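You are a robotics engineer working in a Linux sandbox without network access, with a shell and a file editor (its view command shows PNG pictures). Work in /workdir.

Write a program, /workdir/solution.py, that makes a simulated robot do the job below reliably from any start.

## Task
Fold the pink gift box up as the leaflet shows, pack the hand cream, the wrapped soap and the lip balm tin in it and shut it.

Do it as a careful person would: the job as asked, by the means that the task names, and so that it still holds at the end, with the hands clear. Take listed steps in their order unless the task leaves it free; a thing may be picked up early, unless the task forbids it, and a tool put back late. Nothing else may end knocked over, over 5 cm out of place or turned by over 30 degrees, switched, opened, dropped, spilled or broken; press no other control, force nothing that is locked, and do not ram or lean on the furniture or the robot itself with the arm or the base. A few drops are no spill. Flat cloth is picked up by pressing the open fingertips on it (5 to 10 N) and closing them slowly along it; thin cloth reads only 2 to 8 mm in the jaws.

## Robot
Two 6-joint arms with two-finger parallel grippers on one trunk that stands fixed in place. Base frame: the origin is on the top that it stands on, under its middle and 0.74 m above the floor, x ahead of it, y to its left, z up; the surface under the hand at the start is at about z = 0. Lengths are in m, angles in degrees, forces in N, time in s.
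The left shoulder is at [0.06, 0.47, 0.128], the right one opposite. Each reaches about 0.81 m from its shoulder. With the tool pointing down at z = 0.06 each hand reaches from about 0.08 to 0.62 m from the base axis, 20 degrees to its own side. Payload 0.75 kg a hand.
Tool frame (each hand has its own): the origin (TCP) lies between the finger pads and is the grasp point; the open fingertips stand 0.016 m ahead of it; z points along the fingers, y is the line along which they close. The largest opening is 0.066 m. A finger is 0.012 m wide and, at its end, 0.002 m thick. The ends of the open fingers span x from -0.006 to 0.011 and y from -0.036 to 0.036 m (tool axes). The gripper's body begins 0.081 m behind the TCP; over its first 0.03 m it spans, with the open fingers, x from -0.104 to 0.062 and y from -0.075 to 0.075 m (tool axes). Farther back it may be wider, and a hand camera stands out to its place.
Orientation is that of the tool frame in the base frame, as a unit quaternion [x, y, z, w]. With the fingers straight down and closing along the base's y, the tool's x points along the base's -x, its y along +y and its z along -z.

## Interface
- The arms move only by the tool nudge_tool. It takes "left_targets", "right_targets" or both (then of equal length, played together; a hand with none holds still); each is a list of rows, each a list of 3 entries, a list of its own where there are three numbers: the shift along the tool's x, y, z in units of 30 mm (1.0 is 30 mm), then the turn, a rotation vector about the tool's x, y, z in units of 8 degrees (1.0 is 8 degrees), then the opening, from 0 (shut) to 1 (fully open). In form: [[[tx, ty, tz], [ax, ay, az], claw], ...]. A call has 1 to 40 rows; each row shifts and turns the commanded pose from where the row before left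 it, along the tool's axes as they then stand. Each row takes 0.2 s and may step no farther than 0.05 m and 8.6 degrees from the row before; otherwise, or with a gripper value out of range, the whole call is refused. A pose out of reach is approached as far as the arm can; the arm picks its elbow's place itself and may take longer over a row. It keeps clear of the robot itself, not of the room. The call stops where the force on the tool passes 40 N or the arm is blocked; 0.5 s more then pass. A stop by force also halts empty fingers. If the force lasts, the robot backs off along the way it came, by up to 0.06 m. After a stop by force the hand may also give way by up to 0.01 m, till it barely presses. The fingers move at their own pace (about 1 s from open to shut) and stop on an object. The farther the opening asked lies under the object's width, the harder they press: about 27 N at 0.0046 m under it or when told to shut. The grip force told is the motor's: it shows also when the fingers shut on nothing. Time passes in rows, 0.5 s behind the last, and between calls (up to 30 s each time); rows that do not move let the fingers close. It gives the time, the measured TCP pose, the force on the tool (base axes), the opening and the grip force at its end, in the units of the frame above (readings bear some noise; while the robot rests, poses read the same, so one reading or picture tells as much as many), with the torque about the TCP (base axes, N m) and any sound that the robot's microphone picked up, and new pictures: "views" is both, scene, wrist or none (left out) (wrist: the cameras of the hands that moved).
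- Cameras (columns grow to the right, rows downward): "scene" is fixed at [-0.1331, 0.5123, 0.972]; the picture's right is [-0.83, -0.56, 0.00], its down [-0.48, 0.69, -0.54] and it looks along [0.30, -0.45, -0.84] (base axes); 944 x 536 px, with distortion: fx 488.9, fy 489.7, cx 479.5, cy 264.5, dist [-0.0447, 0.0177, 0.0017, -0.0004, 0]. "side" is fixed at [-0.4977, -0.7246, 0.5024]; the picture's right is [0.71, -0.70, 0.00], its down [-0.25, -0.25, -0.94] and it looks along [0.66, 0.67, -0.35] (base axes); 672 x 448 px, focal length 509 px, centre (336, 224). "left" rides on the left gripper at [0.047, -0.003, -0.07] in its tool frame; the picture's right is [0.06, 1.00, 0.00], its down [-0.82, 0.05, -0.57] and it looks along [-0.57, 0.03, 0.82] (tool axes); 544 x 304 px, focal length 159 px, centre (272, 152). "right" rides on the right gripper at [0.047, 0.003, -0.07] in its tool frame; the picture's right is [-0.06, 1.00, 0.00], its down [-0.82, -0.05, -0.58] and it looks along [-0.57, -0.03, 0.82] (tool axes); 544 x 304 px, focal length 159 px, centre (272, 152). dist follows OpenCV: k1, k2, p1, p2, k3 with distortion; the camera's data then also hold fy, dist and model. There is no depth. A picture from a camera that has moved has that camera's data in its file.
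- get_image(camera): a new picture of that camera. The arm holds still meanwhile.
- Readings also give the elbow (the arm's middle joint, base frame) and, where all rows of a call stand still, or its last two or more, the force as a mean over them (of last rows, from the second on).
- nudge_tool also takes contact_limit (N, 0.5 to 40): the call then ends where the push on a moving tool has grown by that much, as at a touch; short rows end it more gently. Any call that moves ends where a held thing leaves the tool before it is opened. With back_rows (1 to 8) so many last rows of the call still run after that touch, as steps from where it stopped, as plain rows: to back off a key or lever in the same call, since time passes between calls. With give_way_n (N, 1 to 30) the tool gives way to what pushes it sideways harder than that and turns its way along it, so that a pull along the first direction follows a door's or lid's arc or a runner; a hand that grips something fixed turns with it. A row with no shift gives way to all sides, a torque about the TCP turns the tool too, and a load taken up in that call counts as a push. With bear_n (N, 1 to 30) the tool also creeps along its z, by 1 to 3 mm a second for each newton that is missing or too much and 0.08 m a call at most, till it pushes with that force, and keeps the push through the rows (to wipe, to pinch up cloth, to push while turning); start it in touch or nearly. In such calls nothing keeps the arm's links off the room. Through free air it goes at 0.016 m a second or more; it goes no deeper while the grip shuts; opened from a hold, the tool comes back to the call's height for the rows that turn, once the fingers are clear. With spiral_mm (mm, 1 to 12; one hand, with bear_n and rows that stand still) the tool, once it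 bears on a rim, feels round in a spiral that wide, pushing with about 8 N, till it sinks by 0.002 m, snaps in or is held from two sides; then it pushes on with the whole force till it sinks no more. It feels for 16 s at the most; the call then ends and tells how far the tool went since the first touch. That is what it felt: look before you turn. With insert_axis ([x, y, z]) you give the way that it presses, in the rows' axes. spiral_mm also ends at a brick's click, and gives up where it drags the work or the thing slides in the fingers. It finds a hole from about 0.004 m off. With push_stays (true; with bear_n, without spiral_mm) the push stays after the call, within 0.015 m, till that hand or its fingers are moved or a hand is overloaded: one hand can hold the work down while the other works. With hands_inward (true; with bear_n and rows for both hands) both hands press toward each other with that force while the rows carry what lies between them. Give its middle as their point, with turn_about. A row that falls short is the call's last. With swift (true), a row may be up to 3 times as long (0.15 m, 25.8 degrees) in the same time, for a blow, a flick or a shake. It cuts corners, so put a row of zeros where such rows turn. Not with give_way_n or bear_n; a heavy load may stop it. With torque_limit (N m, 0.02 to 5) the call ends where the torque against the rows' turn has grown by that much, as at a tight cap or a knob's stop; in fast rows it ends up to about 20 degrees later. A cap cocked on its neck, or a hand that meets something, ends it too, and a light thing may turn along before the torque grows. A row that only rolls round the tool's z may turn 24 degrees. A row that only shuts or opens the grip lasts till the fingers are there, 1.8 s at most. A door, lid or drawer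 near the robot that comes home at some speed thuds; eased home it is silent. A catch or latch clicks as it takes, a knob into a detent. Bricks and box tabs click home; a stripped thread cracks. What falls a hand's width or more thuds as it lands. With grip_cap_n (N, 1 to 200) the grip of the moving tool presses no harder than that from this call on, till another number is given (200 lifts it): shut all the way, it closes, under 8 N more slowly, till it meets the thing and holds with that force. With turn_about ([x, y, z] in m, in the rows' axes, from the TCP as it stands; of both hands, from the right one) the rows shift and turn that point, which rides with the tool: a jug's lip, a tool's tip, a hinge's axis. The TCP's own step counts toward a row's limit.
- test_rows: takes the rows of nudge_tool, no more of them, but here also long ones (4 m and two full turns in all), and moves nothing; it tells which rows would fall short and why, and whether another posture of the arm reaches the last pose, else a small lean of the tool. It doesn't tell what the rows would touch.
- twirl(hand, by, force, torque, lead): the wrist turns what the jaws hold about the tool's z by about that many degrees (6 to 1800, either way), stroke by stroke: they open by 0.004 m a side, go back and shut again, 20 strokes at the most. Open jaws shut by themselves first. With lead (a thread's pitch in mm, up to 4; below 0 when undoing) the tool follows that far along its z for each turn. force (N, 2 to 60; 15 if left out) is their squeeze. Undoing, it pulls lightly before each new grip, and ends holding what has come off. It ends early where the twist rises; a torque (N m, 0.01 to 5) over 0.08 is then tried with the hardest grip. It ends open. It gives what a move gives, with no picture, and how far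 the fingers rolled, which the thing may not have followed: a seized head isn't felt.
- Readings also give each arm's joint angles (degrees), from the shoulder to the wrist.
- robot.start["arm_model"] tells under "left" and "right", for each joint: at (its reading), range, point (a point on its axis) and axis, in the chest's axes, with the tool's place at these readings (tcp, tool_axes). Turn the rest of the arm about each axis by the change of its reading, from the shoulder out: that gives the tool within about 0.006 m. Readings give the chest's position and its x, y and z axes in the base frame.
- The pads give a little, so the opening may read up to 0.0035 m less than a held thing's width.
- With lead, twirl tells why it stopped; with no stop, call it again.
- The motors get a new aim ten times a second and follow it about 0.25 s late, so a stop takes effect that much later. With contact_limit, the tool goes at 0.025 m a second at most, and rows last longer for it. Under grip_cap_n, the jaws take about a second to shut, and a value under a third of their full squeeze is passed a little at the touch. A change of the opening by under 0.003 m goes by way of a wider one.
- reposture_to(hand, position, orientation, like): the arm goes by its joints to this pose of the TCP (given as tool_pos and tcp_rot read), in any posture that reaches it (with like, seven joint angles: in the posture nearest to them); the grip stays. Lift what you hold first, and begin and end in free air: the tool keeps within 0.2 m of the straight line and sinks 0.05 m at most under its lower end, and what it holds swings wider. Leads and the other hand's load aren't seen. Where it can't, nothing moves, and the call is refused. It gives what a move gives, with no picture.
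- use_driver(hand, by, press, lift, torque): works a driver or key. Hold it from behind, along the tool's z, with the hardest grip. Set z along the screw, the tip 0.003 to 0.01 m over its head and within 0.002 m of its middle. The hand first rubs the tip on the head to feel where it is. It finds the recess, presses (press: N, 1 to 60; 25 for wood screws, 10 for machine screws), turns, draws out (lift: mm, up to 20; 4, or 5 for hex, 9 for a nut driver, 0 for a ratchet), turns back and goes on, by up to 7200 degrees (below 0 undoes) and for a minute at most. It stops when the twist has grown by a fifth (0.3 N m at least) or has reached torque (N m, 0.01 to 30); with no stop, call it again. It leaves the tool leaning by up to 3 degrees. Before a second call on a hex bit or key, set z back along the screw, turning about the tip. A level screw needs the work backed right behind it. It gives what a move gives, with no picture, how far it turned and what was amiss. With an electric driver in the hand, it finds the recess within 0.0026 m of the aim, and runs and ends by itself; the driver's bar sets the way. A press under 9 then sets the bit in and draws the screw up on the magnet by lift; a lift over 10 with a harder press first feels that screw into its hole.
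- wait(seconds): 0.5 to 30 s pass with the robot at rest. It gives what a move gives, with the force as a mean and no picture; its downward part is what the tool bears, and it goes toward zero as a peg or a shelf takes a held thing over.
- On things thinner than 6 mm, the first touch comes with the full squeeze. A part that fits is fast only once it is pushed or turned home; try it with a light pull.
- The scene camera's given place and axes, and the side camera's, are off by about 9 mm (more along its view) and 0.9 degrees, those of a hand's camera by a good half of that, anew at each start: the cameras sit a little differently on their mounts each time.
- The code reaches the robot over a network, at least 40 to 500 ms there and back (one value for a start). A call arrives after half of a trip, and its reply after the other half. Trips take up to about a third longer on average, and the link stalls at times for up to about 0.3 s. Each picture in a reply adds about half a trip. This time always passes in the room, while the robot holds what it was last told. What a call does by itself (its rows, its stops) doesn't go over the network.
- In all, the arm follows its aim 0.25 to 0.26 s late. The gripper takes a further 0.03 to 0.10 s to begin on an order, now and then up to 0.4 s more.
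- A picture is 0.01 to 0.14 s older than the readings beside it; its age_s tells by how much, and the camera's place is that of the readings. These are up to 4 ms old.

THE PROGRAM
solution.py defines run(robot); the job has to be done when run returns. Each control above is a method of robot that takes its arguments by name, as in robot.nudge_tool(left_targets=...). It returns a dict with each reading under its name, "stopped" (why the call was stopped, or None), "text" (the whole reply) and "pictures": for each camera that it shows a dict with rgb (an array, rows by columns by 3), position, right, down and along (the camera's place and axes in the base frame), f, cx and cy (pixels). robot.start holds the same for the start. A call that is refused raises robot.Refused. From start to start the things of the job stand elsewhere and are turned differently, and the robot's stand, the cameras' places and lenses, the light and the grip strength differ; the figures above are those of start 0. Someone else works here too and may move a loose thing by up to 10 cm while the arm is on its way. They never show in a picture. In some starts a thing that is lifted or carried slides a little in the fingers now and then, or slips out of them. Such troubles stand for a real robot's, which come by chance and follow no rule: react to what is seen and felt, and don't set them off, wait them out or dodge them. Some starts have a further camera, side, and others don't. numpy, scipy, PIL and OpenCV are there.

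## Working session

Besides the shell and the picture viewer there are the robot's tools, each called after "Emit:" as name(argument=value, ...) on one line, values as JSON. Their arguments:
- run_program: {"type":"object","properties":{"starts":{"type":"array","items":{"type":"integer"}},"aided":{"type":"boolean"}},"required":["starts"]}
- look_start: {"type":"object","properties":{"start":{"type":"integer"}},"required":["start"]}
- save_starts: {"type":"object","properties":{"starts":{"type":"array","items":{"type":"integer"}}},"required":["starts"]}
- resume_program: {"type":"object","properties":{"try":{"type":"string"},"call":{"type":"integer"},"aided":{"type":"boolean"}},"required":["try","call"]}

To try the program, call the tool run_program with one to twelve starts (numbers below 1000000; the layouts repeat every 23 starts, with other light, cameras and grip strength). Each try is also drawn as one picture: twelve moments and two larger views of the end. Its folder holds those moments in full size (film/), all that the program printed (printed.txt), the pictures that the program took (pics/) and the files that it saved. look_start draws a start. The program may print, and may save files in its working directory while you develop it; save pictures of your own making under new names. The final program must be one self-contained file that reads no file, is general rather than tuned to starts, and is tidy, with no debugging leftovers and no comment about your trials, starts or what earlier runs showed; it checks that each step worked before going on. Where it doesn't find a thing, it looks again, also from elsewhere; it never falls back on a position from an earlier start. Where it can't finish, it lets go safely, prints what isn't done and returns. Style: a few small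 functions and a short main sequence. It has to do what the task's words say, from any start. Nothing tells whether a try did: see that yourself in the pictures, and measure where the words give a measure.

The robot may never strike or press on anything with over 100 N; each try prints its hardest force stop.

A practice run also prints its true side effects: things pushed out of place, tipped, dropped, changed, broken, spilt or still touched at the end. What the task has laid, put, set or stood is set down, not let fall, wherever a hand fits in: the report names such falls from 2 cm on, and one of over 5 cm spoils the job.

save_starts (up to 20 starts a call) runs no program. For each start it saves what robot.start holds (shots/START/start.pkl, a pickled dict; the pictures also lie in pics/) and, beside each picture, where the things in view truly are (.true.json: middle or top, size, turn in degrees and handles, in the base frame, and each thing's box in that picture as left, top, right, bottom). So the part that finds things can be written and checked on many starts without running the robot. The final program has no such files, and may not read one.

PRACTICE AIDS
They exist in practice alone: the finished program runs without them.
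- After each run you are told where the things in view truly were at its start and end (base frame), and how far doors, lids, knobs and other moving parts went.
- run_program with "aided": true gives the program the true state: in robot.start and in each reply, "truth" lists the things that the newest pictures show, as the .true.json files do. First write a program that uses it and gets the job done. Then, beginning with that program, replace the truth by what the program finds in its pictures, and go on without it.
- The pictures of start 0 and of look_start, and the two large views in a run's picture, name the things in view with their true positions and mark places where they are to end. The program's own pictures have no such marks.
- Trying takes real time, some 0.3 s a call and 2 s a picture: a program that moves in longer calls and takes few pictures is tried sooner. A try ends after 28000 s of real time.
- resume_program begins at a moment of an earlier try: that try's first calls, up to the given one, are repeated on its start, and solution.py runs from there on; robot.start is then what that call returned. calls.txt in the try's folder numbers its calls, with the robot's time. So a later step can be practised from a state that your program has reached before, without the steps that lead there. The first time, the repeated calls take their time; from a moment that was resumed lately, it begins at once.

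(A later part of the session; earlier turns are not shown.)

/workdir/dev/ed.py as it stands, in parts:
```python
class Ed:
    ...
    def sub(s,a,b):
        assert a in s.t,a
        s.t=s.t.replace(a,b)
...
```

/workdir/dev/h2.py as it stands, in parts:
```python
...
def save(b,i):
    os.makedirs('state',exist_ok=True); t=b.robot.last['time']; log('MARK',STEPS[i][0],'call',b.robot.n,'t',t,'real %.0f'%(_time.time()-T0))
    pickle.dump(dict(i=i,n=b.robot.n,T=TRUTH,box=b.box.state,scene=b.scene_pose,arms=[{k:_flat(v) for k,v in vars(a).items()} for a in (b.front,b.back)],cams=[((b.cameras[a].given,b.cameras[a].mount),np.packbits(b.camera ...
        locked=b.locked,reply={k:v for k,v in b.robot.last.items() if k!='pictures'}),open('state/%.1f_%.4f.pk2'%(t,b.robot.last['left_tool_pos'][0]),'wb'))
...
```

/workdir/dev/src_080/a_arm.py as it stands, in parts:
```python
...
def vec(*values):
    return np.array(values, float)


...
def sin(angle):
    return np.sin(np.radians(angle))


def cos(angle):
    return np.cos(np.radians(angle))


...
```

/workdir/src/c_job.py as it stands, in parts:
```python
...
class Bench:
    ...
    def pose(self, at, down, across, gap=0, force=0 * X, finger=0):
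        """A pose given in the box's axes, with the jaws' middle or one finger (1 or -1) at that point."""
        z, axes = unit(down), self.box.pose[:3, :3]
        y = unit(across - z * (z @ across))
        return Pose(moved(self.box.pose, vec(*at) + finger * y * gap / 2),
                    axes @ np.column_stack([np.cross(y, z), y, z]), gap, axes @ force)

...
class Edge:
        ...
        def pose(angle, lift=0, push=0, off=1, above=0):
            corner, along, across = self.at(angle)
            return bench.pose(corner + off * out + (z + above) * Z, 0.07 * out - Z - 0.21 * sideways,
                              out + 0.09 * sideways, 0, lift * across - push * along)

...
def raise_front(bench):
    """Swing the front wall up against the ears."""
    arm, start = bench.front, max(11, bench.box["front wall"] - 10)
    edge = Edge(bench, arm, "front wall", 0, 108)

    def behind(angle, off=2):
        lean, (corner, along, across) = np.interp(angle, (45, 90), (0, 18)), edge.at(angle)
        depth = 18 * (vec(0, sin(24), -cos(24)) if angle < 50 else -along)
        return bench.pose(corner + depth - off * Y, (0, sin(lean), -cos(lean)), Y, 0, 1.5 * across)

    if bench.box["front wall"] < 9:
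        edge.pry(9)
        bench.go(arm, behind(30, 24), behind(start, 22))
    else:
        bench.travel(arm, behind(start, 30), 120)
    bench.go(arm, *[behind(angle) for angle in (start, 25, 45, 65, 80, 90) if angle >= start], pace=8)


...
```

```bash
cd /workdir && cat src/a_arm.py && cat mk.sh su.sh st.sh ll.sh && cat dev/h2.py
```

```text
"""Folds the pink gift box as its leaflet shows, packs the three gifts and shuts it.

Lengths are in mm, angles in degrees and forces in N.
"""
import copy
import functools
import re

import cv2
import numpy as np
from scipy.ndimage import map_coordinates
from scipy.optimize import least_squares
from scipy.spatial.transform import Rotation

X, Y, Z = np.eye(3)


class Failed(Exception):
    """A step did not work."""


def vec(*values):
    return np.array(values, float)


def unit(v):
    return np.asarray(v, float) / np.linalg.norm(v)


def sin(angle):
    return np.sin(np.radians(angle))


def cos(angle):
    return np.cos(np.radians(angle))


def rot(axis, angle):
    """The matrix of a turn about a unit axis."""
    k = np.array([[0, -axis[2], axis[1]], [axis[2], 0, -axis[0]], [-axis[1], axis[0], 0]])
    return np.eye(3) + sin(angle) * k + (1 - cos(angle)) * k @ k


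def frame(axes, origin):
    m = np.eye(4)
    m[:3, :3], m[:3, 3] = axes, origin
    return m


def small_move(six, pivot=0 * X):
    """The frame of a shift and a rotation vector."""
    turn = cv2.Rodrigues(np.radians(six[3:]))[0]
    return frame(turn, six[:3] + pivot - turn @ pivot)


def moved(m, points):
    return points @ m[:3, :3].T + m[:3, 3]


# ---------------------------------------------------------------- the arms

SHOULDER = {"left": vec(60, 470, 128), "right": vec(60, -470, 128)}
JOINT_AXES = (Z, Y, Y, X, Y, X)
LINKS = (0 * X, vec(59.55, 0, 300), 200 * X, 100 * X, 104.7 * X, 95 * X)
FLANGE = np.column_stack([-Z, Y, X])
JOINT_RANGE = vec((-172, -60, -86, -172, 8, -172), (172, 68, 86, 172, 124, 172))
OFFSET_SPREAD = vec(1, 0.7, 0.7, 2, 2, 2)
STIFFNESS = vec(2400, 7400, 4400, 1900, 1900, 600)  # N mm a degree
FINGERTIPS = vec(3, 0, 16)  # midway between them, in the tool's axes
WIDEST = 66


def chain(side, q):
    """TCP, tool axes, and a point on each joint's axis with that axis."""
    p, axes, points, hinges = SHOULDER[side], np.eye(3), [], []
    for axis, link, angle in zip(JOINT_AXES, LINKS, q):
        points.append(p)
        hinges.append(axes @ axis)
        axes = axes @ rot(axis, angle)
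        p = p + axes @ link
    return p, axes @ FLANGE, np.array(points), np.array(hinges)


def joints_for(side, p, axes):
    """The joint angles, elbow up, that give this TCP and these tool axes."""
    w = p - 199.7 * axes[:, 2] - SHOULDER[side]
    out, span, upper = np.hypot(w[0], w[1]), np.linalg.norm(w), np.linalg.norm(LINKS[1])
    rise = np.arctan2(w[2], out) + np.arccos(min(1, (upper**2 + span**2 - 300**2) / (2 * upper * span)))
    fore = np.degrees(np.arctan2(w[2] - upper * np.sin(rise), out - upper * np.cos(rise)))
    waist = np.degrees(np.arctan2(w[1], w[0]))
    shoulder = np.degrees(np.arctan2(300, 59.55) - rise)
    m = (rot(Z, waist) @ rot(Y, -fore)).T @ axes @ FLANGE.T
    wrist = np.degrees([np.arctan2(m[1, 0], -m[2, 0]), np.arccos(m[0, 0]), np.arctan2(m[0, 1], m[0, 2])])
    return vec(waist, shoulder, -fore - shoulder, *wrist)


def friction_band(side, q):
    """By how much the command has to lead each joint to move it backward and forward."""
    p, _, points, hinges = chain(side, q)
    moment = 0.8 * points[2] + 1.5 * points[4] + 0.5 * p - 2.8 * points[0]
    load = abs(np.cross(hinges[1], moment)[2]) * 0.00981
    return (vec(-0.17, -0.5 - 0.198 * load, -0.73, -0.2, -0.22, -0.2),
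            vec(0.15, 0.5 - 0.072 * load, 0.07, 0.15, 0.22, 0.2))


class Pose:
    """A hand's aim: the point between its fingertips, its axes, its opening and the force it exerts."""

    def __init__(self, tips, axes, gap, force=(0, 0, 0)):
        self.tips, self.axes, self.gap, self.force = vec(*tips), axes, gap, vec(*force)

    def toward(self, other, part):
        turn = Rotation.from_matrix(self.axes.T @ other.axes).as_rotvec()
        return Pose(self.tips + part * (other.tips - self.tips),
                    self.axes @ Rotation.from_rotvec(part * turn).as_matrix(),
                    self.gap + part * (other.gap - self.gap),
                    self.force + part * (other.force - self.force))

    def steps_to(self, other, pace):
        turn = np.degrees(Rotation.from_matrix(self.axes.T @ other.axes).magnitude())
        return int(np.ceil(max(np.linalg.norm(other.tips - self.tips) / pace, turn / min(7, pace),
                               abs(other.gap - self.gap) / 12, np.linalg.norm(other.force - self.force) / 4, 1)))

    def shifted(self, by):
        return Pose(self.tips + by, self.axes, self.gap)

    def half_turned(self):
        return Pose(self.tips, self.axes * vec(-1, -1, 1), self.gap, self.force)


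class Arm:
    """Turns aims into rows for nudge_tool, allowing for the joints' offsets, friction and softness."""

    def __init__(self, side, reply):
        self.side, self.offsets, self.room_behind = side, np.zeros(6), 300
        self.read(reply)
        self.restart(min(self.width, WIDEST))

    def read(self, reply):
        self.tcp = 1000 * vec(*reply[self.side + "_tool_pos"])
        self.axes = Rotation.from_quat(reply[self.side + "_tcp_rot"]).as_matrix()
        self.q = joints_for(self.side, self.tcp, self.axes)
        self.width = 1000 * reply[self.side + "_grip_width"]
        self.force, self.posture = vec(*reply[self.side + "_wrist_force"]), reply[self.side + "_joint angles"]

    def tool(self, q):
        """The tool's true frame at these readings of the joints."""
        return frame(*chain(self.side, q + self.offsets)[1::-1])

    def actual(self):
        return Pose(moved(self.tool(self.q), FINGERTIPS), self.tool(self.q)[:3, :3], self.width)

    def recalibrate(self, offsets):
        self.offsets = offsets
        self.aim = Pose(moved(self.tool(self.wanted), FINGERTIPS), self.tool(self.wanted)[:3, :3], self.aim.gap)

    def restart(self, gap):
        """Take the measured pose for the commanded one, as the robot does after a stop."""
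        self.sent, self.wanted, self.lead = (self.tcp, self.axes), self.q, np.zeros(6)
        self.aim = self.actual()
        self.aim.gap = gap

    def settle(self):
        """Take the height at which a pressing hand has come to rest for its aim, and tell the difference."""
        rise = self.actual().tips[2] - self.aim.tips[2]
        self.aim = Pose(self.aim.tips + rise * Z, self.aim.axes, self.aim.gap, self.aim.force)
        self.wanted = self.joints(self.aim)
        return rise

    def joints(self, pose):
        return joints_for(self.side, pose.tips - pose.axes @ FINGERTIPS, pose.axes) - self.offsets

    def reaches(self, pose):
        """Whether the joints allow the pose, with the elbow clear of what stands behind the arm."""
        q = self.joints(pose)
        elbow_back = 300 * sin(-q[1]) * abs(sin(q[0]))
        return bool(np.all(q > JOINT_RANGE[0]) and np.all(q < JOINT_RANGE[1]) and elbow_back < self.room_behind)

    def command(self, pose):
        """The TCP and axes to command next so that the hand comes to this pose."""
        q = self.joints(pose)
        back, forth = friction_band(self.side, q)
        _, _, points, hinges = chain(self.side, q)
        q += np.cross(hinges, pose.tips - points) @ pose.force / STIFFNESS
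        self.lead = np.clip(self.lead + (q - self.wanted) * (forth - back) / 0.25, back, forth)
        self.wanted, self.aim = q, pose
        return chain(self.side, q + self.lead)[:2]

    def rows_needed(self, command):
        turn = np.degrees(Rotation.from_matrix(self.sent[1].T @ command[1]).magnitude())
        return int(max(np.linalg.norm(command[0] - self.sent[0]) // 48, turn // 8.4)) + 1

    def rows(self, command, count):
        (p, axes), self.sent = self.sent, command
        turn = Rotation.from_matrix(axes.T @ command[1]).as_rotvec() / count
        claw = float(np.clip(self.aim.gap / WIDEST, 0, 1))
        return [[((axes @ Rotation.from_rotvec(i * turn).as_matrix()).T @ (command[0] - p) / count / 30).tolist(),
                 (np.degrees(turn) / 8).tolist(), claw] for i in range(count)]


class Arms:
    """Both arms, moved singly or together."""

    def __init__(self, robot):
        self.robot, self.clicks = robot, 0
        self.left, self.right = Arm("left", robot.start), Arm("right", robot.start)

    def call(self, control, **arguments):
        """Use a control that moves or waits, count the clicks heard, and tell what cut it short if anything did."""
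        reply = getattr(self.robot, control)(**arguments)
        self.clicks += reply["text"].count("click")
        cut = reply["stopped"] or ("out of reach" in reply["text"] and "a pose was out of reach")
        for arm in (self.left, self.right):
            arm.read(reply)
            if cut:
                arm.restart(arm.aim.gap)
        return cut

    def anchor(self, arm):
        """Give an arm in free air a commanded pose that is known, as rows only add to it and their errors add up."""
        self.call("reposture_to", hand=arm.side, position=(arm.sent[0] / 1000).tolist(),
                  orientation=Rotation.from_matrix(arm.sent[1]).as_quat().tolist(), like=list(arm.posture))

    def move(self, ways, pace=10):
        """Lead each arm of ways through its list of poses, by at most pace mm a row."""
        for arm, way in ways.items():
            for pose in way:
                if not arm.reaches(pose):
                    raise Failed(f"the {arm.side} hand can't reach {pose.tips.round()} with joints {arm.joints(pose).round()}")
        steps, starts = [], [arm.aim for arm in ways]
        for goals in zip(*ways.values()):
            count = max(start.steps_to(goal, pace) for start, goal in zip(starts, goals))
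            steps += [{arm: start.toward(goal, (i + 1) / count) for arm, start, goal in zip(ways, starts, goals)}
                      for i in range(count)]
            starts = goals
        while steps:
            steps = steps[self.play(steps):]

    def play(self, steps):
        """Send as many of the steps as one call takes, and tell how many were done."""
        rows, step_of_row = {arm: [] for arm in steps[0]}, []
        for done, step in enumerate(steps, 1):
            commands = {arm: arm.command(pose) for arm, pose in step.items()}
            count = max(arm.rows_needed(command) for arm, command in commands.items())
            for arm, command in commands.items():
                rows[arm] += arm.rows(command, count)
            step_of_row += [done] * count
            if len(step_of_row) > 35:
                break
        cut = self.call("nudge_tool", **{arm.side + "_targets": some for arm, some in rows.items()})
        if cut and "left the tool" in cut:
            row = re.search(r"row (\d+)", cut)
            return step_of_row[int(row[1]) - 1] if row else done
        if cut:
            raise Failed(cut)
        return done
#!/bin/sh
cd /workdir; mkdir -p dev/state; cp -n runs/*/state/*.pk2 dev/state/ 2>/dev/null
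if [ "$1" = final ]; then cat src/a_arm.py src/b_see.py src/c_job.py > solution.py; else cat src/a_arm.py src/b_see.py src/c_job.py dev/h2.py dev/x.py > solution.py; fi; python -m py_compile solution.py
#!/bin/sh
# troubles in the last N runs
cd /workdir; for d in $(ls -d runs/* | tail -${1:-12}); do echo "== $d $(grep MARK $d/log.txt | tail -1 | cut -c6-50) |$(grep '^  look' $d/log.txt | tail -1 | sed 's/.*\]//')"; grep "!!\|GAVE\|   >" $d/log.txt | grep -v "click, click" | sed 's/(the readings.*//' | tr -s ' ' | cut -c1-150 | uniq; done
#!/bin/sh
# st.sh RUN "mark after which" N [filter]
awk -v m="$2" 'f{print} /^MARK/&&index($0,m){f=1;print}' /workdir/runs/$1/log.txt | grep -v "look:\|hover:\|joints allow" | grep -v "${4:-zzzz}" | sed 's/[a-z_]*:[0-9]*>//;s/>braced[^ ]*//;s/(the readings.*//' | tr -s ' ' | head -$3 | cut -c1-${W:-190}
#!/bin/sh
# tail of the last run's log
cd /workdir; d=${3:-$(ls runs | tail -1)}; echo $d; grep -v "look:\|hover:\|${2:-zzzz}" runs/$d/log.txt | sed 's/[a-zA-Z_]*:[0-9]*>//;s/>braced[^ ]*//;s/(the readings.*//' | tr -s ' ' | cut -c1-170 | tail -${1:-22}

# ---- dev harness
import pickle,os,time as _time,traceback
np.set_printoptions(precision=1,suppress=True,linewidth=200)
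def log(*a):
    with open('log.txt','a') as f: _print(*a,file=f)
_print=print
def print(*a): log('!!',*a); _print(*a)
TRUTH={}
def things(r):
    T={t['name'].replace('pink gift box','').replace('lid wing','wing').replace('lid flap','flap').strip() or 'box':t for t in r.get('truth',[])}; TRUTH.update(T); return T
ab=lambda k:''.join(w[0] for w in k.split()).upper()
def angles(r):
    T=things(r)
    o=' '.join(ab(k)+'=%.0f'%t['now'] for k,t in sorted(T.items()) if 'now' in t and abs(t['now']-SHOWN.get(k,0))>1.4)
    SHOWN.update({k:t['now'] for k,t in T.items() if 'now' in t and abs(t['now']-SHOWN.get(k,0))>1.4})
    for k in ('box','hand cream','wrapped soap','lip balm tin','gift goods board','gift box leaflet'):
        if k in T:
            v=np.array([round(v*1000) for v in T[k]['centre']]+[round(T[k]['yaw']),round(T[k]['tilt'])])
            if abs((v-SHOWN.get(k,v if k!='box' else 0)+180)%360-180).max()>1.5: o+=' %s%s'%(k.split()[-1],v.tolist()); SHOWN[k]=v
            SHOWN.setdefault(k,v)
    return o
SHOWN={}
class Spy:
    def __init__(s,robot): s.r=robot; s.start=robot.start; s.Refused=robot.Refused; s.n=0; s.last=robot.start; s.b=None; angles(s.last)
    def __reduce__(s): return (int,(s.n,))
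    def __getattr__(s,k):
        def f(**kw):
            r=getattr(s.r,k)(**kw); s.n+=1; s.last={**s.last,**r}; o=''
            where='>'.join('%s:%d'%(f.name,f.lineno) for f in traceback.extract_stack()[:-1] if f.filename==__file__ and f.name not in ('run','attempt','play','move','go','together','view','picture','spy_look','call','wait'))
            if k=='nudge_tool':
                for a in (s.b.front,s.b.back):
                    if a.side+'_targets' in kw:
                        a.read(r); I=np.linalg.inv(s.b.box.pose); w=moved(I,a.aim.tips)
                        o+=' %s%s e%s w%.1f f%s'%('FB'[a is s.b.back],w.round().astype(int),moved(I,a.actual().tips)-w,a.width,(I[:3,:3]@a.force).round().astype(int))
            log('  .',s.n,where,kw.get('camera',''),o,angles(r))
            if k=='get_image': os.makedirs('tr',exist_ok=True); pickle.dump({x:y for x,y in r.items() if x!='pictures'},open('tr/%d.pkl'%s.n,'wb'))
            for l in r['text'].split('\n'):
                if l and not l.startswith(('time','left_','right_','chest','stops so','hardest')) and k!='get_image' and 'picture' not in l and 'joints allow' not in l: log('   >',s.n,l[:200])
            return r
        return f
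_look=Bench.look
def spy_look(s,*a,**k):
    U=list(s.box.unsure)
    try: return _look(s,*a,**k)
    finally:
        if 'box' in TRUTH:
            t=TRUTH['box']; e=s.box.state[:3]-[t['centre'][0]*1000,t['centre'][1]*1000,t['yaw']]; e[2]=(e[2]+180)%360-180
            log('  look',s.robot.n,len(a),'err',e,' '.join('%s %.0f/%.0f'%(ab(p),s.box[p],TRUTH[p]['now']) for p in PANELS if p in TRUTH and (p in U or abs(s.box[p]-TRUTH[p]['now'])>(12 if 'ear' in p or p in('wall top','inner wall') else 3))))
Bench.look=spy_look
_find=Gift.find
def spy_find(s,v):
    ok=_find(s,v); t=TRUTH.get({'green':'hand cream','purple':'wrapped soap','gold':'lip balm tin'}[s.colour])
    log('  find',s.colour,ok,*([s.state.round(),'err',s.state[:2]-1000*vec(*t['centre'][:2])] if ok and t else [])); return ok
Gift.find=spy_find
def _flat(o):
    if isinstance(o,Pose): return ('Pose',o.tips,o.axes,o.gap,o.force)
    return o
def save(b,i):
    os.makedirs('state',exist_ok=True); t=b.robot.last['time']; log('MARK',STEPS[i][0],'call',b.robot.n,'t',t,'real %.0f'%(_time.time()-T0))
    pickle.dump(dict(i=i,n=b.robot.n,T=TRUTH,box=b.box.state,scene=b.scene_pose,arms=[{k:_flat(v) for k,v in vars(a).items()} for a in (b.front,b.back)],cams=[((b.cameras[a].given,b.cameras[a].mount),np.packbits(b.cameras[a].free>0,axis=1)) for a in (b.front,b.back)],
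        locked=b.locked,reply={k:v for k,v in b.robot.last.items() if k!='pictures'}),open('state/%.1f_%.4f.pk2'%(t,b.robot.last['left_tool_pos'][0]),'wb'))
def load(b,r):
    d='/workdir/dev/state/'; f=min((f for f in os.listdir(d) if f.endswith('pk2')),key=lambda f:abs(float(f.split('_')[0])-r['time'])+1000*abs(float(f[:-4].split('_')[1])-r['left_tool_pos'][0]))
    f=globals().get('STATE',f); st=pickle.load(open(d+f,'rb')); b.box.state,b.scene_pose,b.robot.n=st['box'],st['scene'],st['n']; b.orient()
    for k,v in st['T'].items(): TRUTH.setdefault(k,v)
    b.locked=st.get('locked',False)
    for a,v,(m,fr) in zip((b.front,b.back),st['arms'],st['cams']):
        vars(a).update(v); a.aim=Pose(*v['aim'][1:]); c=b.cameras[a]; (c.given,c.mount),c.free=m,np.float32(np.unpackbits(fr,axis=1))
    return st['i']+1
def run(robot):
    global T0; T0=_time.time()
    spy=Spy(robot)
    if robot.start['time']: spy.start={**robot.start,'pictures':{k:dict(right=X,down=Y,along=Z,position=0*X) for k in ('left','right')}}
    b=spy.b=Bench(spy); first=0
    if robot.start['time']: first=load(b,robot.start)
    else:
        for a in (b.front,b.back): b.arms.anchor(a)
    for i in range(first,min(len(STEPS),LAST)):
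        if not attempt(b,*STEPS[i]): log('GAVE UP',STEPS[i][0]); break
        if i==0: log('offsets',b.front.offsets,b.back.offsets,'box',b.box.state[:3])
        save(b,i)
    EXTRA(b)
LAST=99
def EXTRA(b): pass
```

```bash
cd /workdir && W=200 ./st.sh 080_start71 "turn in the front ears" 34; echo; W=200 ./st.sh 080_start75 "turn in the front ears" 26
```

```text
MARK turn in the front ears call 122 t 302.8 real 570
 . 123 pin:778>hold:728>travel:714 B[ 0 50 26] e[-0.6 -0.8 0.2] w0.0 f[ 0 -1 1] 
 . 124 pin:778>hold:729 B[ 0 50 6] e[-0.2 -0.9 2.4] w0.0 f[-4 -6 18] 
 look 126 1 err [ 0.7 -3.2 0.3] RS 93/89
 . 127 roll_front:1014>raise_front:994>pry:896>travel:714 F[ 0 -206 21] e[-0.7 0.6 1.9] w0.0 f[0 1 2] 
 . 128 roll_front:1014>raise_front:994>pry:897 F[ 0 -205 1] e[-0.3 -1. 0.4] w0.0 f[ 0 1 12] 
 . 129 roll_front:1014>raise_front:994>pry:899 F[ 0 -197 1] e[0.5 0.1 0.1] w0.0 f[ 2 -18 5] B[ 1 50 6] e[ 0.2 -0.5 2.4] w0.0 f[ 0 7 17] 
 . 130 roll_front:1014>raise_front:994>pry:900 F[ 0 -167 78] e[ 3.3 4.1 -0.8] w0.0 f[ 1 -4 0] B[ 1 50 6] e[ 0.2 -0.9 2.6] w0.0 f[-1 3 14] FW=4
 . 131 roll_front:1014>raise_front:994>pry:901 F[ 0 -195 64] e[-0.4 0.9 0.9] w0.0 f[-1 4 0] B[ 1 50 6] e[ 0. -0.5 2.4] w0.0 f[-2 -8 21] 
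 . 132 roll_front:1014>raise_front:995 F[ 0 -209 4] e[0.3 1.5 2.9] w0.0 f[-1 0 1] 
 . 133 roll_front:1014>raise_front:998 F[ 0 -92 92] e[0.3 1.1 3.4] w0.0 f[ 0 -3 2] FW=63 IW=39 WT=19 box[200, -48, 1, 179, 0]
 . 134 roll_front:1015 F[ 0 -69 52] e[0.6 1.7 2.5] w55.3 f[0 1 5] FW=90 IW=55 WT=25
 . 135 roll_front:1016 F[ 0 -83 13] e[0.5 4.8 4.2] w20.6 f[0 6 2] IW=132 WT=28
 . 136 pinch_front:1024 F[ 0 -85 7] e[0.4 6.1 6.7] w23.9 f[0 5 6] WT=30
 . 137 pinch_front:1025 F[ 0 -85 16] e[ 1.1 1.2 -2. ] w8.1 f[ 0 2 -3] IW=122 WT=57
 . 138 pinch_front:1027 F[ 0 -85 15] e[ 1.4 1. -2.9] w7.9 f[-4 12 16] IW=119 WT=60
 . 139 pinch_front:1027 F[ 0 -85 15] e[ 1.5 0.9 -3. ] w7.9 f[-4 12 15] 
 . 140 pinch_front:1027 F[ 0 -85 15] e[ 1.6 0.9 -3. ] w7.9 f[-4 13 16] 
 . 141 pinch_front:1027 F[ 0 -85 15] e[ 1.7 0.8 -3. ] w7.9 f[-3 11 17] 
 . 142 pinch_front:1027 F[ 0 -85 15] e[ 1.8 0.7 -3. ] w7.9 f[-4 12 16] 
 . 143 pinch_front:1027 F[ 0 -85 15] e[ 1.9 0.7 -3. ] w7.9 f[-4 11 17] 
 . 144 pinch_front:1027 F[ 0 -85 15] e[ 2.1 0.7 -3.4] w7.9 f[-3 12 16] 
 . 145 pinch_front:1027 F[ 0 -85 15] e[ 2.1 0.7 -3.4] w7.9 f[-2 11 17] 
 . 146 pinch_front:1027 F[ 0 -85 15] e[ 2.2 0.6 -3.4] w7.9 f[-3 11 16] 
 . 147 pinch_front:1027 F[ 0 -85 15] e[ 2.3 0.6 -3.4] w7.9 f[-2 11 17] 
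 . 148 pinch_front:1027 F[ 0 -85 15] e[ 2.4 0.5 -3.4] w7.9 f[-3 11 17] 
 . 149 pinch_front:1027 F[ 0 -85 15] e[ 2.4 0.5 -3.4] w7.9 f[-2 11 16] 
 . 150 pinch_front:1027 F[ 0 -85 15] e[ 2.5 0.5 -3.4] w7.9 f[-3 10 17] 
 . 151 pinch_front:1027 F[ 0 -85 15] e[ 2.6 0.4 -3.5] w7.9 f[-3 11 16] 
 . 152 pinch_front:1027 F[ 0 -85 15] e[ 2.6 0.4 -3.5] w7.9 f[-2 10 17] 
 . 153 pinch_front:1029 F[ 0 -85 80] e[1.8 0.1 0.1] w29.7 f[ 0 -1 -2] FW=52 IW=73 LFE=89 RFE=89 WT=35
 . 154 hold:728>travel:714 F[ 0 -83 75] e[-0.5 0.1 2.3] w0.0 f[-1 1 0] 
 . 155 hold:729 F[ 0 -83 55] e[-0.7 -2.2 -0.2] w0.0 f[-5 7 25] FW=46 IW=86 LFE=87 LS=90 RFE=88 RS=90 WT=37
 . 156 lock_front:1044 FW=44

MARK turn in the front ears call 154 t 389.5 real 666
 . 155 pin:778>hold:728>travel:714 B[ 0 50 26] e[1.5 0.4 4.2] w0.0 f[-1 0 1] 
 . 156 pin:778>hold:729 B[ 0 50 6] e[1.9 0.1 1.7] w0.0 f[ 1 0 22] 
 look 158 1 err [-0.1 -3.2 -0.9] RS 95/89
 . 159 roll_front:1014>raise_front:994>pry:896>travel:714 F[ 0 -206 21] e[-1.7 0.5 0.7] w0.0 f[0 0 1] 
 . 160 roll_front:1014>raise_front:994>pry:897 F[ 0 -205 1] e[-1.4 -0.1 0.5] w0.0 f[ 0 0 17] 
 . 161 roll_front:1014>raise_front:994>pry:899 F[ 0 -197 1] e[0.7 0.7 0. ] w0.0 f[ 1 -14 2] B[ 0 51 6] e[ 1.6 -0.2 1.9] w0.0 f[ 4 10 15] 
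 . 162 roll_front:1014>raise_front:994>pry:900 F[ 0 -167 78] e[ 3.4 5.3 -0.8] w0.0 f[ 2 -3 1] B[ 0 51 6] e[ 1.7 -0.8 1.9] w0.0 f[-1 3 17] FW=4
 . 163 roll_front:1014>raise_front:994>pry:901 F[ 0 -195 64] e[-1.9 2.1 1.9] w0.0 f[-2 3 1] B[ 0 51 6] e[ 1.7 -0.5 1.7] w0.0 f[ 2 -4 23] 
 . 164 roll_front:1014>raise_front:995 F[ 0 -209 4] e[0.2 1.5 2.4] w0.0 f[1 1 1] 
 . 165 roll_front:1014>raise_front:998 F[ 0 -92 92] e[0.6 0.6 0.4] w0.0 f[ 1 -4 2] FW=59 IW=44 WT=21
 . 166 roll_front:1015 F[ 0 -69 52] e[1.2 1.7 2.7] w55.4 f[-1 1 4] FW=89 IW=58 WT=23
 . 167 roll_front:1016 F[ 0 -83 13] e[0.4 4.1 2.3] w20.9 f[1 5 1] IW=132 LFE=90 WT=30
 . 168 pinch_front:1024 F[ 0 -85 7] e[0.8 4.8 2.8] w24.8 f[-2 6 4] LS=89 WT=32
 . 169 pinch_front:1025 F[ 0 -85 16] e[ 1.5 0.5 -3. ] w8.9 f[-2 2 -7] BW=2 IW=122 WT=57 box[203, -48, 4, -179, 2]
 . 170 pinch_front:1027 F[ 0 -85 15] e[ 2.6 -0. -6.8] w8.8 f[-4 13 16] BW=0 IW=119 RS=90 WT=61 box[203, -47, 1, -179, 0]
 . 171 pinch_front:1027 F[ 0 -85 15] e[ 2.7 -0.1 -7. ] w8.8 f[-3 13 16] 
 . 172 pinch_front:1027 F[ 0 -85 15] e[ 2.7 -0.2 -7.1] w8.8 f[-3 13 16] IW=117 WT=63
 . 173 pinch_front:1027 F[ 0 -85 15] e[ 2.8 -0.3 -7.2] w8.8 f[-3 14 15] 
 . 174 pinch_front:1027 F[ 0 -85 15] e[ 2.8 -0.4 -7.3] w8.8 f[-3 13 14] WT=64
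 . 175 pinch_front:1027 F[ 0 -85 15] e[ 2.8 -0.5 -7.3] w8.8 f[-3 13 14] IW=115
 . 176 pinch_front:1027 F[ 0 -85 15] e[ 2.9 -0.8 -7.4] w8.8 f[-3 12 15] 
 . 177 pinch_front:1027 F[ 0 -85 15] e[ 2.9 -0.9 -7.5] w8.8 f[-2 12 14] 
 . 178 pinch_front:1027 F[ 0 -85 15] e[ 3. -1. -7.5] w8.8 f[-2 12 14] WT=66
 . 179 pinch_front:1027 F[ 0 -85 15] e[ 3. -1. -7.6] w8.8 f[-2 11 14] 
 . 180 pinch_front:1027 F[ 0 -85 15] e[ 3.1 -1.1 -7.6] w8.8 f[-2 11 14] IW=113
```

```bash
cd /workdir && ls runs | tail -14; for r in $(ls runs | grep ^080_ | head -4); do echo == $r; W=200 ./st.sh $r "turn in the front ears" 20; done
```

```text
078_start49
079_start49
080_start49
080_start59
080_start65
080_start70
080_start71
080_start73
080_start75
080_start78
080_start79
080_start80
080_start84
080_start90
== 080_start49
MARK turn in the front ears call 163 t 391.0 real 708
 . 164 pin:778>hold:728>travel:714 B[ 0 50 26] e[ 1. -2.2 -1.8] w0.2 f[0 1 2] 
 . 165 pin:778>hold:729 B[ 0 50 6] e[ 2.2 -1.3 2.3] w0.2 f[-1 -8 19] 
 look 167 1 err [-2. -1.3 0.1] RS 94/89
 . 168 roll_front:1014>raise_front:994>pry:896>travel:714 F[ 0 -206 21] e[-2.1 1.1 1. ] w0.0 f[0 1 1] 
 . 169 roll_front:1014>raise_front:994>pry:897 F[ 0 -205 1] e[-1.6 -1.5 0.1] w0.0 f[-1 0 13] 
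 . 170 roll_front:1014>raise_front:994>pry:899 F[ 0 -197 1] e[1. 0.9 0.3] w0.0 f[ 1 -15 4] B[ 0 50 6] e[ 2.1 -1.1 2.4] w0.2 f[ 2 5 12] 
 . 171 roll_front:1014>raise_front:994>pry:900 F[ 0 -167 78] e[ 1.8 2.9 -2.3] w0.0 f[ 0 -7 0] B[ 0 50 6] e[ 1.9 -1.1 2.4] w0.2 f[ 1 1 14] FW=34 IW=11 WT=12
 . 172 roll_front:1014>raise_front:994>pry:901 F[ 0 -195 63] e[-0.3 -0.1 0.4] w0.0 f[-2 3 0] B[ 0 50 6] e[1.5 0.1 1.9] w0.2 f[ 1 -10 18] FW=10 IW=-0 WT=-1 box[203, -52, 1, 179, 0]
 . 173 roll_front:1014>raise_front:995 F[ 0 -209 4] e[0.4 0.9 1.9] w0.0 f[0 1 2] 
 . 174 roll_front:1014>raise_front:998 F[ 0 -92 92] e[1.8 0.4 0.2] w0.0 f[ 0 -3 1] FW=77 IW=9 WT=16 box[204, -54, 1, 179, 0]
 . 175 roll_front:1015 F[ 0 -69 52] e[1.6 1.3 1.9] w55.8 f[-1 1 5] FW=90 IW=15 WT=60
 . 176 roll_front:1016 F[ 0 -83 13] e[1. 6.5 6.5] w22.6 f[1 8 2] FW=89 IW=69 LFE=90 RFE=90 RS=90 WT=92
 . 177 pinch_front:1024 F[ 0 -85 7] e[0.9 7.6 9.1] w27.1 f[-1 7 6] 
 . 178 pinch_front:1025 F[ 0 -85 16] e[1.1 3.9 3.2] w8.3 f[-1 4 -6] IW=110 WT=70
 . 179 pinch_front:1027 F[ 0 -85 15] e[1.4 3.7 0.3] w8.4 f[-5 18 18] IW=100 WT=80
 > 179 heard: click, click
 . 180 pinch_front:1029 F[ 0 -85 80] e[ 2.3 -1.4 -0.6] w29.7 f[ 1 -1 -2] 
 . 181 hold:728>travel:714 F[ 0 -83 75] e[-0.4 0.1 0.8] w0.1 f[0 0 2] 
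 . 182 hold:729 F[ 0 -83 55] e[ 0.4 -1.2 0.5] w0.1 f[-2 13 28] IW=99
== 080_start59
MARK turn in the front ears call 131 t 333.3 real 604
 . 132 pin:778>hold:728>travel:714 B[ 0 50 26] e[ 1. -0.2 1.3] w0.0 f[0 0 1] 
 . 133 pin:778>hold:729 B[ 0 50 6] e[ 0.1 -0. 2. ] w0.0 f[-1 -9 21] 
 look 135 1 err [ 0.3 -2.1 -0.4] RS 94/89
 . 136 roll_front:1014>raise_front:994>pry:896>travel:714 F[ 0 -206 21] e[-1.1 -0.4 1.4] w0.0 f[-1 0 1] 
 . 137 roll_front:1014>raise_front:994>pry:897 F[ 0 -205 1] e[-1.3 -1.7 1.5] w0.0 f[ 1 -2 19] 
 . 138 roll_front:1014>raise_front:994>pry:899 F[ 0 -197 3] e[0.1 0.3 0.1] w0.0 f[ 3 -15 4] B[ 0 50 6] e[0.2 0.3 2.2] w0.0 f[ 2 4 15] 
 . 139 roll_front:1014>raise_front:994>pry:900 F[ 0 -167 79] e[ 3. 5.4 -0.6] w0.0 f[ 0 -3 1] B[ 0 50 6] e[ 0.1 -0.1 2.3] w0.0 f[ 0 3 12] FW=4
 . 140 roll_front:1014>raise_front:994>pry:901 F[ 0 -195 65] e[ 0.3 -0.3 1. ] w0.0 f[-1 2 0] B[ 0 50 6] e[0.1 0.4 2.1] w0.0 f[ 0 -7 20] 
 . 141 roll_front:1014>raise_front:995 F[ 0 -209 4] e[0.7 1.5 1.6] w0.0 f[-1 0 2] 
 . 142 roll_front:1014>raise_front:998 F[ 0 -92 92] e[ 0.5 -0.5 1.2] w0.0 f[ 1 -3 1] FW=69 IW=25 WT=21 box[203, -52, 1, 179, 0]
 . 143 roll_front:1015 F[ 0 -69 52] e[ 1.6 -0.4 1.1] w55.6 f[-1 1 6] FW=90 IW=34 WT=47
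 . 144 roll_front:1016 F[ 0 -83 13] e[1.5 5.2 4.1] w22.4 f[0 7 0] IW=69 RFE=90 WT=92
 . 145 pinch_front:1024 F[ 0 -85 7] e[1.4 6.1 6.9] w27.5 f[-2 8 8] 
 . 146 pinch_front:1025 F[ 0 -85 16] e[1.9 1.2 0.1] w8.8 f[-1 2 -6] IW=110 WT=71
 . 147 pinch_front:1027 F[ 0 -85 15] e[ 2.5 1.1 -2.9] w8.6 f[-4 14 13] IW=100 WT=80
 > 147 heard: click, click
 . 148 pinch_front:1029 F[ 0 -85 80] e[3.2 0.5 1.3] w30.1 f[ 0 0 -2] 
 . 149 hold:728>travel:714 F[ 0 -83 75] e[ 1.1 -1.4 0.7] w0.0 f[1 0 1] 
 . 150 hold:729 F[ 0 -83 55] e[ 1. -1.5 2.2] w0.0 f[-5 11 28] 
== 080_start65
MARK turn in the front ears call 396 t 958.2 real 1450
 . 397 pin:778>hold:728>travel:714 B[ 0 50 26] e[2.8 1.9 0.3] w0.0 f[ 0 -1 1] 
 . 398 pin:778>hold:729 B[ 0 50 6] e[-0. -0.1 3.4] w0.0 f[-2 -2 17] 
 look 400 1 err [-0.5 -3.7 -0.8] RS 94/90
 . 401 roll_front:1014>raise_front:994>pry:896>travel:714 F[ 0 -206 21] e[ 0.8 -1.8 1.3] w0.0 f[0 1 2] 
 . 402 roll_front:1014>raise_front:994>pry:897 F[ 0 -205 1] e[-0.3 -0.4 2.1] w0.0 f[ 1 -2 21] 
 . 403 roll_front:1014>raise_front:994>pry:899 F[ 0 -197 3] e[ 0.3 0.8 -0.2] w0.0 f[ 2 -16 1] B[ 0 51 6] e[0.3 0.2 3.1] w0.0 f[ 2 11 16] 
 . 404 roll_front:1014>raise_front:994>pry:900 F[ 0 -167 80] e[ 2.4 3.7 -1.8] w0.0 f[ 0 -5 0] B[ 0 51 6] e[ 0.1 -1. 3.1] w0.0 f[ 0 4 22] FW=35 IW=11 WT=12
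 . 405 roll_front:1014>raise_front:994>pry:901 F[ 0 -195 65] e[0.5 0.1 0.6] w0.0 f[-1 3 0] B[ 0 51 6] e[-0. -0.5 3.1] w0.0 f[ 2 -7 23] FW=11 IW=-0 WT=-0
 . 406 roll_front:1014>raise_front:995 F[ 0 -209 4] e[-0.8 0.9 1.4] w0.0 f[-1 0 1] 
 . 407 roll_front:1014>raise_front:998 F[ 0 -92 92] e[ 0.4 -0.3 -0. ] w0.0 f[ 0 -5 1] FW=76 IW=19 WT=12 box[196, -45, 1, -180, 0]
 . 408 roll_front:1015 F[ 0 -69 52] e[0.2 1.1 2.6] w55.3 f[-1 1 4] FW=90 IW=29 WT=49
 . 409 roll_front:1016 F[ 0 -83 13] e[0.4 5.6 6. ] w22.5 f[-1 8 2] FW=89 IW=64 LS=90 RFE=90 RS=90 WT=96
 . 410 pinch_front:1024 F[ 0 -85 7] e[0.9 7.1 7.5] w27.0 f[-2 8 8] 
 . 411 pinch_front:1025 F[ 0 -85 16] e[1. 1.8 1.3] w8.6 f[ 0 3 -6] IW=110 WT=70
 . 412 pinch_front:1027 F[ 0 -85 15] e[ 1.4 1.1 -0.7] w8.9 f[-5 14 15] IW=100 WT=80
 > 412 heard: click, click
 . 413 pinch_front:1029 F[ 0 -85 80] e[1.7 0.1 0.8] w30.4 f[ 0 0 -1] 
 . 414 hold:728>travel:714 F[ 0 -83 75] e[ 0.1 0.6 -0. ] w0.0 f[0 1 1] 
 . 415 hold:729 F[ 0 -83 55] e[-0.9 -0.9 2.6] w0.0 f[-3 9 32] IW=98
== 080_start70
MARK turn in the front ears call 122 t 341.2 real 620
 . 123 pin:778>hold:728>travel:714 B[ 0 50 26] e[ 0. 1. -2.] w0.0 f[ 0 -1 2] 
 . 124 pin:778>hold:729 B[ 0 50 6] e[ 0.6 -0.9 2.5] w0.0 f[-1 1 21] 
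 look 126 1 err [-4.7 -0.8 -0.3] RS 95/89
 . 127 roll_front:1014>raise_front:994>pry:896>travel:714 F[ 0 -206 21] e[-1.4 -0.9 -1. ] w0.3 f[-1 1 0] 
 . 128 roll_front:1014>raise_front:994>pry:897 F[ 0 -205 1] e[-0.8 -2.3 1. ] w0.3 f[ 1 -2 20] 
 . 129 roll_front:1014>raise_front:994>pry:899 F[ 0 -197 2] e[0.6 0.4 0.1] w0.3 f[ 3 -17 3] B[ 0 51 6] e[ 0.4 -1.8 2.5] w0.0 f[ 1 9 16] 
 . 130 roll_front:1014>raise_front:994>pry:900 F[ 0 -167 79] e[3.9 5.1 0.1] w0.3 f[ 1 -3 0] B[ 0 51 6] e[ 0.4 -1.7 2.5] w0.0 f[-1 -3 13] FW=5
 . 131 roll_front:1014>raise_front:994>pry:901 F[ 0 -195 64] e[-0.3 0.4 -0.2] w0.3 f[-2 3 -1] B[ 0 51 6] e[ 0.5 -1.2 2.6] w0.0 f[-2 -7 20] 
 . 132 roll_front:1014>raise_front:995 F[ 0 -209 4] e[-0.2 0.9 2.4] w0.3 f[0 0 1] 
 . 133 roll_front:1014>raise_front:998 F[ 0 -92 92] e[-0.6 1. 4.2] w0.3 f[ 1 -2 1] FW=68 IW=18 WT=27 box[208, -54, 1, 180, 0]
 . 134 roll_front:1015 F[ 0 -69 52] e[0.6 1.5 3.6] w55.4 f[0 2 4] FW=90 IW=24 WT=51
 . 135 roll_front:1016 F[ 0 -83 13] e[0.1 6.6 6.9] w22.0 f[-1 12 2] FW=89 IW=63 LFE=90 LS=90 RFE=90 WT=96
 . 136 pinch_front:1024 F[ 0 -85 7] e[0.6 8.1 9.9] w25.8 f[-1 9 10] 
 . 137 pinch_front:1025 F[ 0 -85 16] e[0.2 2.6 3.7] w8.5 f[-2 4 -5] IW=110 WT=71
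 . 138 pinch_front:1027 F[ 0 -85 15] e[1.1 2.7 1.5] w8.6 f[-5 14 18] IW=99 WT=81
 > 138 heard: click, click
 . 139 pinch_front:1029 F[ 0 -85 80] e[ 0.4 -0. 0.3] w30.5 f[ 1 0 -1] 
 . 140 hold:728>travel:714 F[ 0 -83 75] e[-1. -0.6 1.8] w0.2 f[0 0 2] 
 . 141 hold:729 F[ 0 -83 55] e[-0.8 -1.5 1.8] w0.2 f[-2 9 28] 
```

```bash
cd /workdir && cat dev/ed.py && cat > /tmp/e.py <<'EOF'
from dev.ed import Ed
e=Ed('src/c_job.py')
e.sub('''max(11, bench.box["front wall"] - 10)''','''max(0, bench.box["front wall"] - 19)''')
e.sub('''        depth = 18 * (vec(0, sin(24), -cos(24)) if angle < 50 else -along)
        return bench.pose(corner + depth - off * Y,''','''        depth = np.interp(angle, (0, 25, 55, 80), (4, 9, 10, 18))
        return bench.pose(corner - depth * along - off * Y,''')
e.sub('''behind(30, 24), behind(start, 22))''','''behind(25, 28), behind(start, 20))''')
e.sub('''(start, 25, 45, 65, 80, 90) if angle >= start]''','''(start, 12, 25, 40, 55, 68, 80, 90) if angle >= start]''')
e.save()
EOF
PYTHONPATH=. python /tmp/e.py; echo "LAST=6" > dev/x.py; ./mk.sh; grep -n "def raise_front" -A18 src/c_job.py
```

```text
class Ed:
    def __init__(s,f): s.f=f; s.t=open(f).read()
    def __enter__(s): return s
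    def __exit__(s,*a):
        if not a[0]: open(s.f,'w').write(s.t)
    def sub(s,a,b):
        assert a in s.t,a
        s.t=s.t.replace(a,b)
    def span(s,a,b,new):
        i=s.t.index(a); j=s.t.index(b,i+1) if b else len(s.t); s.t=s.t[:i]+new+s.t[j:]
347:def raise_front(bench):
348-    """Swing the front wall up against the ears."""
349-    arm, start = bench.front, max(11, bench.box["front wall"] - 10)
350-    edge = Edge(bench, arm, "front wall", 0, 108)
351-
352-    def behind(angle, off=2):
353-        lean, (corner, along, across) = np.interp(angle, (45, 90), (0, 18)), edge.at(angle)
354-        depth = 18 * (vec(0, sin(24), -cos(24)) if angle < 50 else -along)
355-        return bench.pose(corner + depth - off * Y, (0, sin(lean), -cos(lean)), Y, 0, 1.5 * across)
356-
357-    if bench.box["front wall"] < 9:
358-        edge.pry(9)
359-        bench.go(arm, behind(30, 24), behind(start, 22))
360-    else:
361-        bench.travel(arm, behind(start, 30), 120)
362-    bench.go(arm, *[behind(angle) for angle in (start, 25, 45, 65, 80, 90) if angle >= start], pace=8)
363-
364-
365-def roll_front(bench):Traceback (most recent call last):
  File "/tmp/e.py", line 9, in <module>
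    e.save()
    ^^^^^^
AttributeError: 'Ed' object has no attribute 'save'
```

```bash
cd /workdir && sed -i 's/^e.save()/e.__exit__(None)/' /tmp/e.py && PYTHONPATH=. python /tmp/e.py; ./mk.sh; grep -n "def raise_front" -A18 src/c_job.py
```

```text
347:def raise_front(bench):
348-    """Swing the front wall up against the ears."""
349-    arm, start = bench.front, max(0, bench.box["front wall"] - 19)
350-    edge = Edge(bench, arm, "front wall", 0, 108)
351-
352-    def behind(angle, off=2):
353-        lean, (corner, along, across) = np.interp(angle, (45, 90), (0, 18)), edge.at(angle)
354-        depth = np.interp(angle, (0, 25, 55, 80), (4, 9, 10, 18))
355-        return bench.pose(corner - depth * along - off * Y, (0, sin(lean), -cos(lean)), Y, 0, 1.5 * across)
356-
357-    if bench.box["front wall"] < 9:
358-        edge.pry(9)
359-        bench.go(arm, behind(25, 28), behind(start, 20))
360-    else:
361-        bench.travel(arm, behind(start, 30), 120)
362-    bench.go(arm, *[behind(angle) for angle in (start, 12, 25, 40, 55, 68, 80, 90) if angle >= start], pace=8)
363-
364-
365-def roll_front(bench):
```

Emit:
resume_program(try="080_start71", call=122, aided=true)

```text
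start 71: the program ran to its end; ended at 372 s after 26 calls; force stops 0; side effects: gift is still touched; gift roll is still touched; gift right back ear is still touched; picture: runs/081_start71/film.png
truly, at the start (base frame, m): pink gift box middle [0.166, -0.035, 0.002], turned -179.0 degrees; hand cream middle [0.228, 0.295, 0.019], turned -75.0 degrees; pink gift box inside top [0.166, -0.036, 0.003], turned -179.0 degrees; wrapped soap middle [0.158, 0.275, 0.019], turned -75.0 degrees; lip balm tin middle [0.085, 0.255, 0.019], turned -75.0 degrees; pink gift box lid flap middle [0.173, -0.356, 0.002], turned to 0.0 degrees (shut 90.0, open 0.0); pink gift box left lid wing middle [0.268, -0.255, 0.002], turned to 0.0 degrees (shut 90.0, open 0.0); gift goods board middle [0.156, 0.275, 0.005], turned -75.0 degrees; pink gift box lid middle [0.171, -0.254, 0.002], turned to 0.0 degrees (shut 90.0, open 0.0); pink gift box left back ear middle [0.275, -0.144, 0.002], turned to 0.0 degrees (shut 90.0, open 0.0); pink gift box inner wall middle [0.162, 0.135, 0.002], turned to -0.0 degrees (shut 90.0, open 0.0); pink gift box right lid wing middle [0.074, -0.259, 0.002], turned to 0.0 degrees (shut 90.0, open 0.0); pink gift box left front ear middle [0.27, 0.08, 0.002], turned to -0.0 degrees (shut 90.0, open 0.0); pink gift box wall top middle [0.163, 0.107, 0.002], turned to -0.0 degrees (shut 90.0, open 0.0); pink gift box back wall middle [0.168, -0.147, 0.002], turned to -0.0 degrees (shut 90.0, open 0.0)
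truly, at the end (base frame, m): pink gift box middle [0.2, -0.048, 0.001], turned 179.0 degrees; hand cream middle [0.228, 0.295, 0.019], turned -75.0 degrees; pink gift box inside top [0.2, -0.05, 0.003], turned 179.0 degrees; wrapped soap middle [0.158, 0.275, 0.019], turned -75.0 degrees; lip balm tin middle [0.085, 0.255, 0.019], turned -75.0 degrees; pink gift box wall top middle [0.201, 0.036, 0.053], turned to 80.8 degrees (shut 90.0, open 0.0); pink gift box inner wall middle [0.201, 0.032, 0.028], turned to 98.3 degrees (shut 90.0, open 0.0); pink gift box front wall middle [0.201, 0.039, 0.027], turned to 89.4 degrees (shut 90.0, open 0.0); pink gift box right back ear middle [0.146, -0.129, 0.027], turned to 93.1 degrees (shut 90.0, open 0.0); pink gift box back wall middle [0.199, -0.16, 0.002], turned to 0.2 degrees (shut 90.0, open 0.0); pink gift box left back ear middle [0.252, -0.132, 0.027], turned to 89.3 degrees (shut 90.0, open 0.0); pink gift box right front ear middle [0.149, 0.036, 0.027], turned to 89.6 degrees (shut 90.0, open 0.0); pink gift box left front ear middle [0.253, 0.035, 0.027], turned to 89.6 degrees (shut 90.0, open 0.0); pink gift box right side middle [0.119, -0.047, 0.027], turned to 89.9 degrees (shut 90.0, open 0.0); pink gift box left side middle [0.282, -0.049, 0.027], turned to 89.7 degrees (shut 90.0, open 0.0); pink gift box lid middle [0.198, -0.267, 0.002], turned to -0.2 degrees (shut 90.0, open 0.0)
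truly, parts that move: pink gift box lid flap turns from 90 (shut) to 0 (open) degrees: 0 at the start, 0 to 0.1 on the way, 0 at the end; pink gift box left lid wing turns from 90 (shut) to 0 (open) degrees: 0 at the start, 0 to 0.2 on the way, 0.2 at the end; pink gift box lid turns from 90 (shut) to 0 (open) degrees: 0 at the start, -0.2 to 0.3 on the way, -0.2 at the end; pink gift box left back ear turns from 90 (shut) to 0 (open) degrees: 0 at the start, -40 to 150.7 on the way, 89.3 at the end; pink gift box inner wall turns from 90 (shut) to 0 (open) degrees: -0 at the start, -0.3 to 109.5 on the way, 98.3 at the end; pink gift box right lid wing turns from 90 (shut) to 0 (open) degrees: 0 at the start, 0 to 0.3 on the way, 0.3 at the end; pink gift box left front ear turns from 90 (shut) to 0 (open) degrees: -0 at the start, -40.1 to 153.8 on the way, 89.6 at the end; pink gift box wall top turns from 90 (shut) to 0 (open) degrees: -0 at the start, -0.6 to 96.9 on the way, 80.8 at the end
```

```bash
cd /workdir; ./ll.sh 300 | head -40
```

```text
081_start71
 . 124 bring:814>survey:772>anchor:221 
 . 125 bring:814>survey:772>anchor:221 
 look 128 2 err [ 0.1 -3.5 0.3] RS 93/89
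 . 129 pin:778>hold:728>travel:714 B[ 0 50 26] e[0.7 0.2 1.3] w0.2 f[-1 0 0] LBE=89 LS=90 RBE=92
 . 130 pin:778>hold:729 B[ 0 50 6] e[ 0.3 -0.7 2.4] w0.2 f[-2 -6 19] 
 look 132 1 err [ 0.6 -3. 0.3] RS 93/89
 . 133 roll_front:1014>raise_front:994>pry:896>travel:714 F[ 0 -206 21] e[-1.3 0.4 1.4] w0.2 f[-1 1 1] 
 . 134 roll_front:1014>raise_front:994>pry:897 F[ 0 -205 1] e[-0.4 -0.5 0.6] w0.2 f[-1 1 10] 
 . 135 roll_front:1014>raise_front:994>pry:899 F[ 0 -197 2] e[1. 0.2 0.1] w0.2 f[ 2 -16 2] B[ 0 51 6] e[ 0.5 -1.2 2.8] w0.2 f[ 2 7 13] 
 . 136 roll_front:1014>raise_front:994>pry:900 F[ 0 -167 78] e[ 2.1 3.5 -0.8] w0.2 f[ 1 -6 -1] B[ 0 51 6] e[ 0.2 -1.3 2.5] w0.2 f[ 1 0 16] FW=36 IW=10 WT=12
 . 137 roll_front:1014>raise_front:994>pry:901 F[ 0 -195 64] e[0.3 0.9 1.3] w0.2 f[-1 3 0] B[ 0 51 6] e[-0.1 -1.2 2.5] w0.2 f[-1 -7 20] FW=11 IW=-0 WT=-1
 . 138 roll_front:1014>raise_front:995 F[ 0 -212 0] e[0.2 1. 2.7] w0.2 f[0 1 1] 
 . 139 roll_front:1014>raise_front:998 F[ 0 -92 92] e[1.1 0.4 1.8] w0.2 f[ 1 -3 1] FW=84 IW=6 WT=7 box[200, -48, 1, 179, 0]
 . 140 roll_front:1015 F[ 0 -69 52] e[0.7 1.5 2.9] w55.4 f[-1 1 5] FW=90 IW=12 WT=62
 . 141 roll_front:1016 F[ 0 -83 13] e[0.9 4.9 6.3] w22.1 f[0 5 4] FW=89 IW=62 LFE=90 RBE=93 RFE=90 WT=97
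 . 142 pinch_front:1024 F[ 0 -85 7] e[0.9 6.4 8.3] w26.1 f[-1 5 7] 
 . 143 pinch_front:1025 F[ 0 -85 16] e[0.8 1.2 2.8] w8.8 f[ 0 1 -7] IW=110 WT=71
 . 144 pinch_front:1027 F[ 0 -85 15] e[0.9 1. 0.6] w8.9 f[-4 11 18] IW=100 WT=81
 > 144 heard: click, click
 . 145 pinch_front:1029 F[ 0 -85 80] e[ 2. -0.2 -0.1] w30.3 f[ 1 0 -2] 
 . 146 hold:728>travel:714 F[ 0 -83 75] e[0.2 0.2 2.9] w0.0 f[1 1 1] 
 . 147 hold:729 F[ 0 -83 55] e[ 0.1 -0.6 1. ] w0.0 f[-4 13 26] 
 . 148 lock_front:1044 IW=98
MARK lock the front wall call 148 t 371.6 real 118
```

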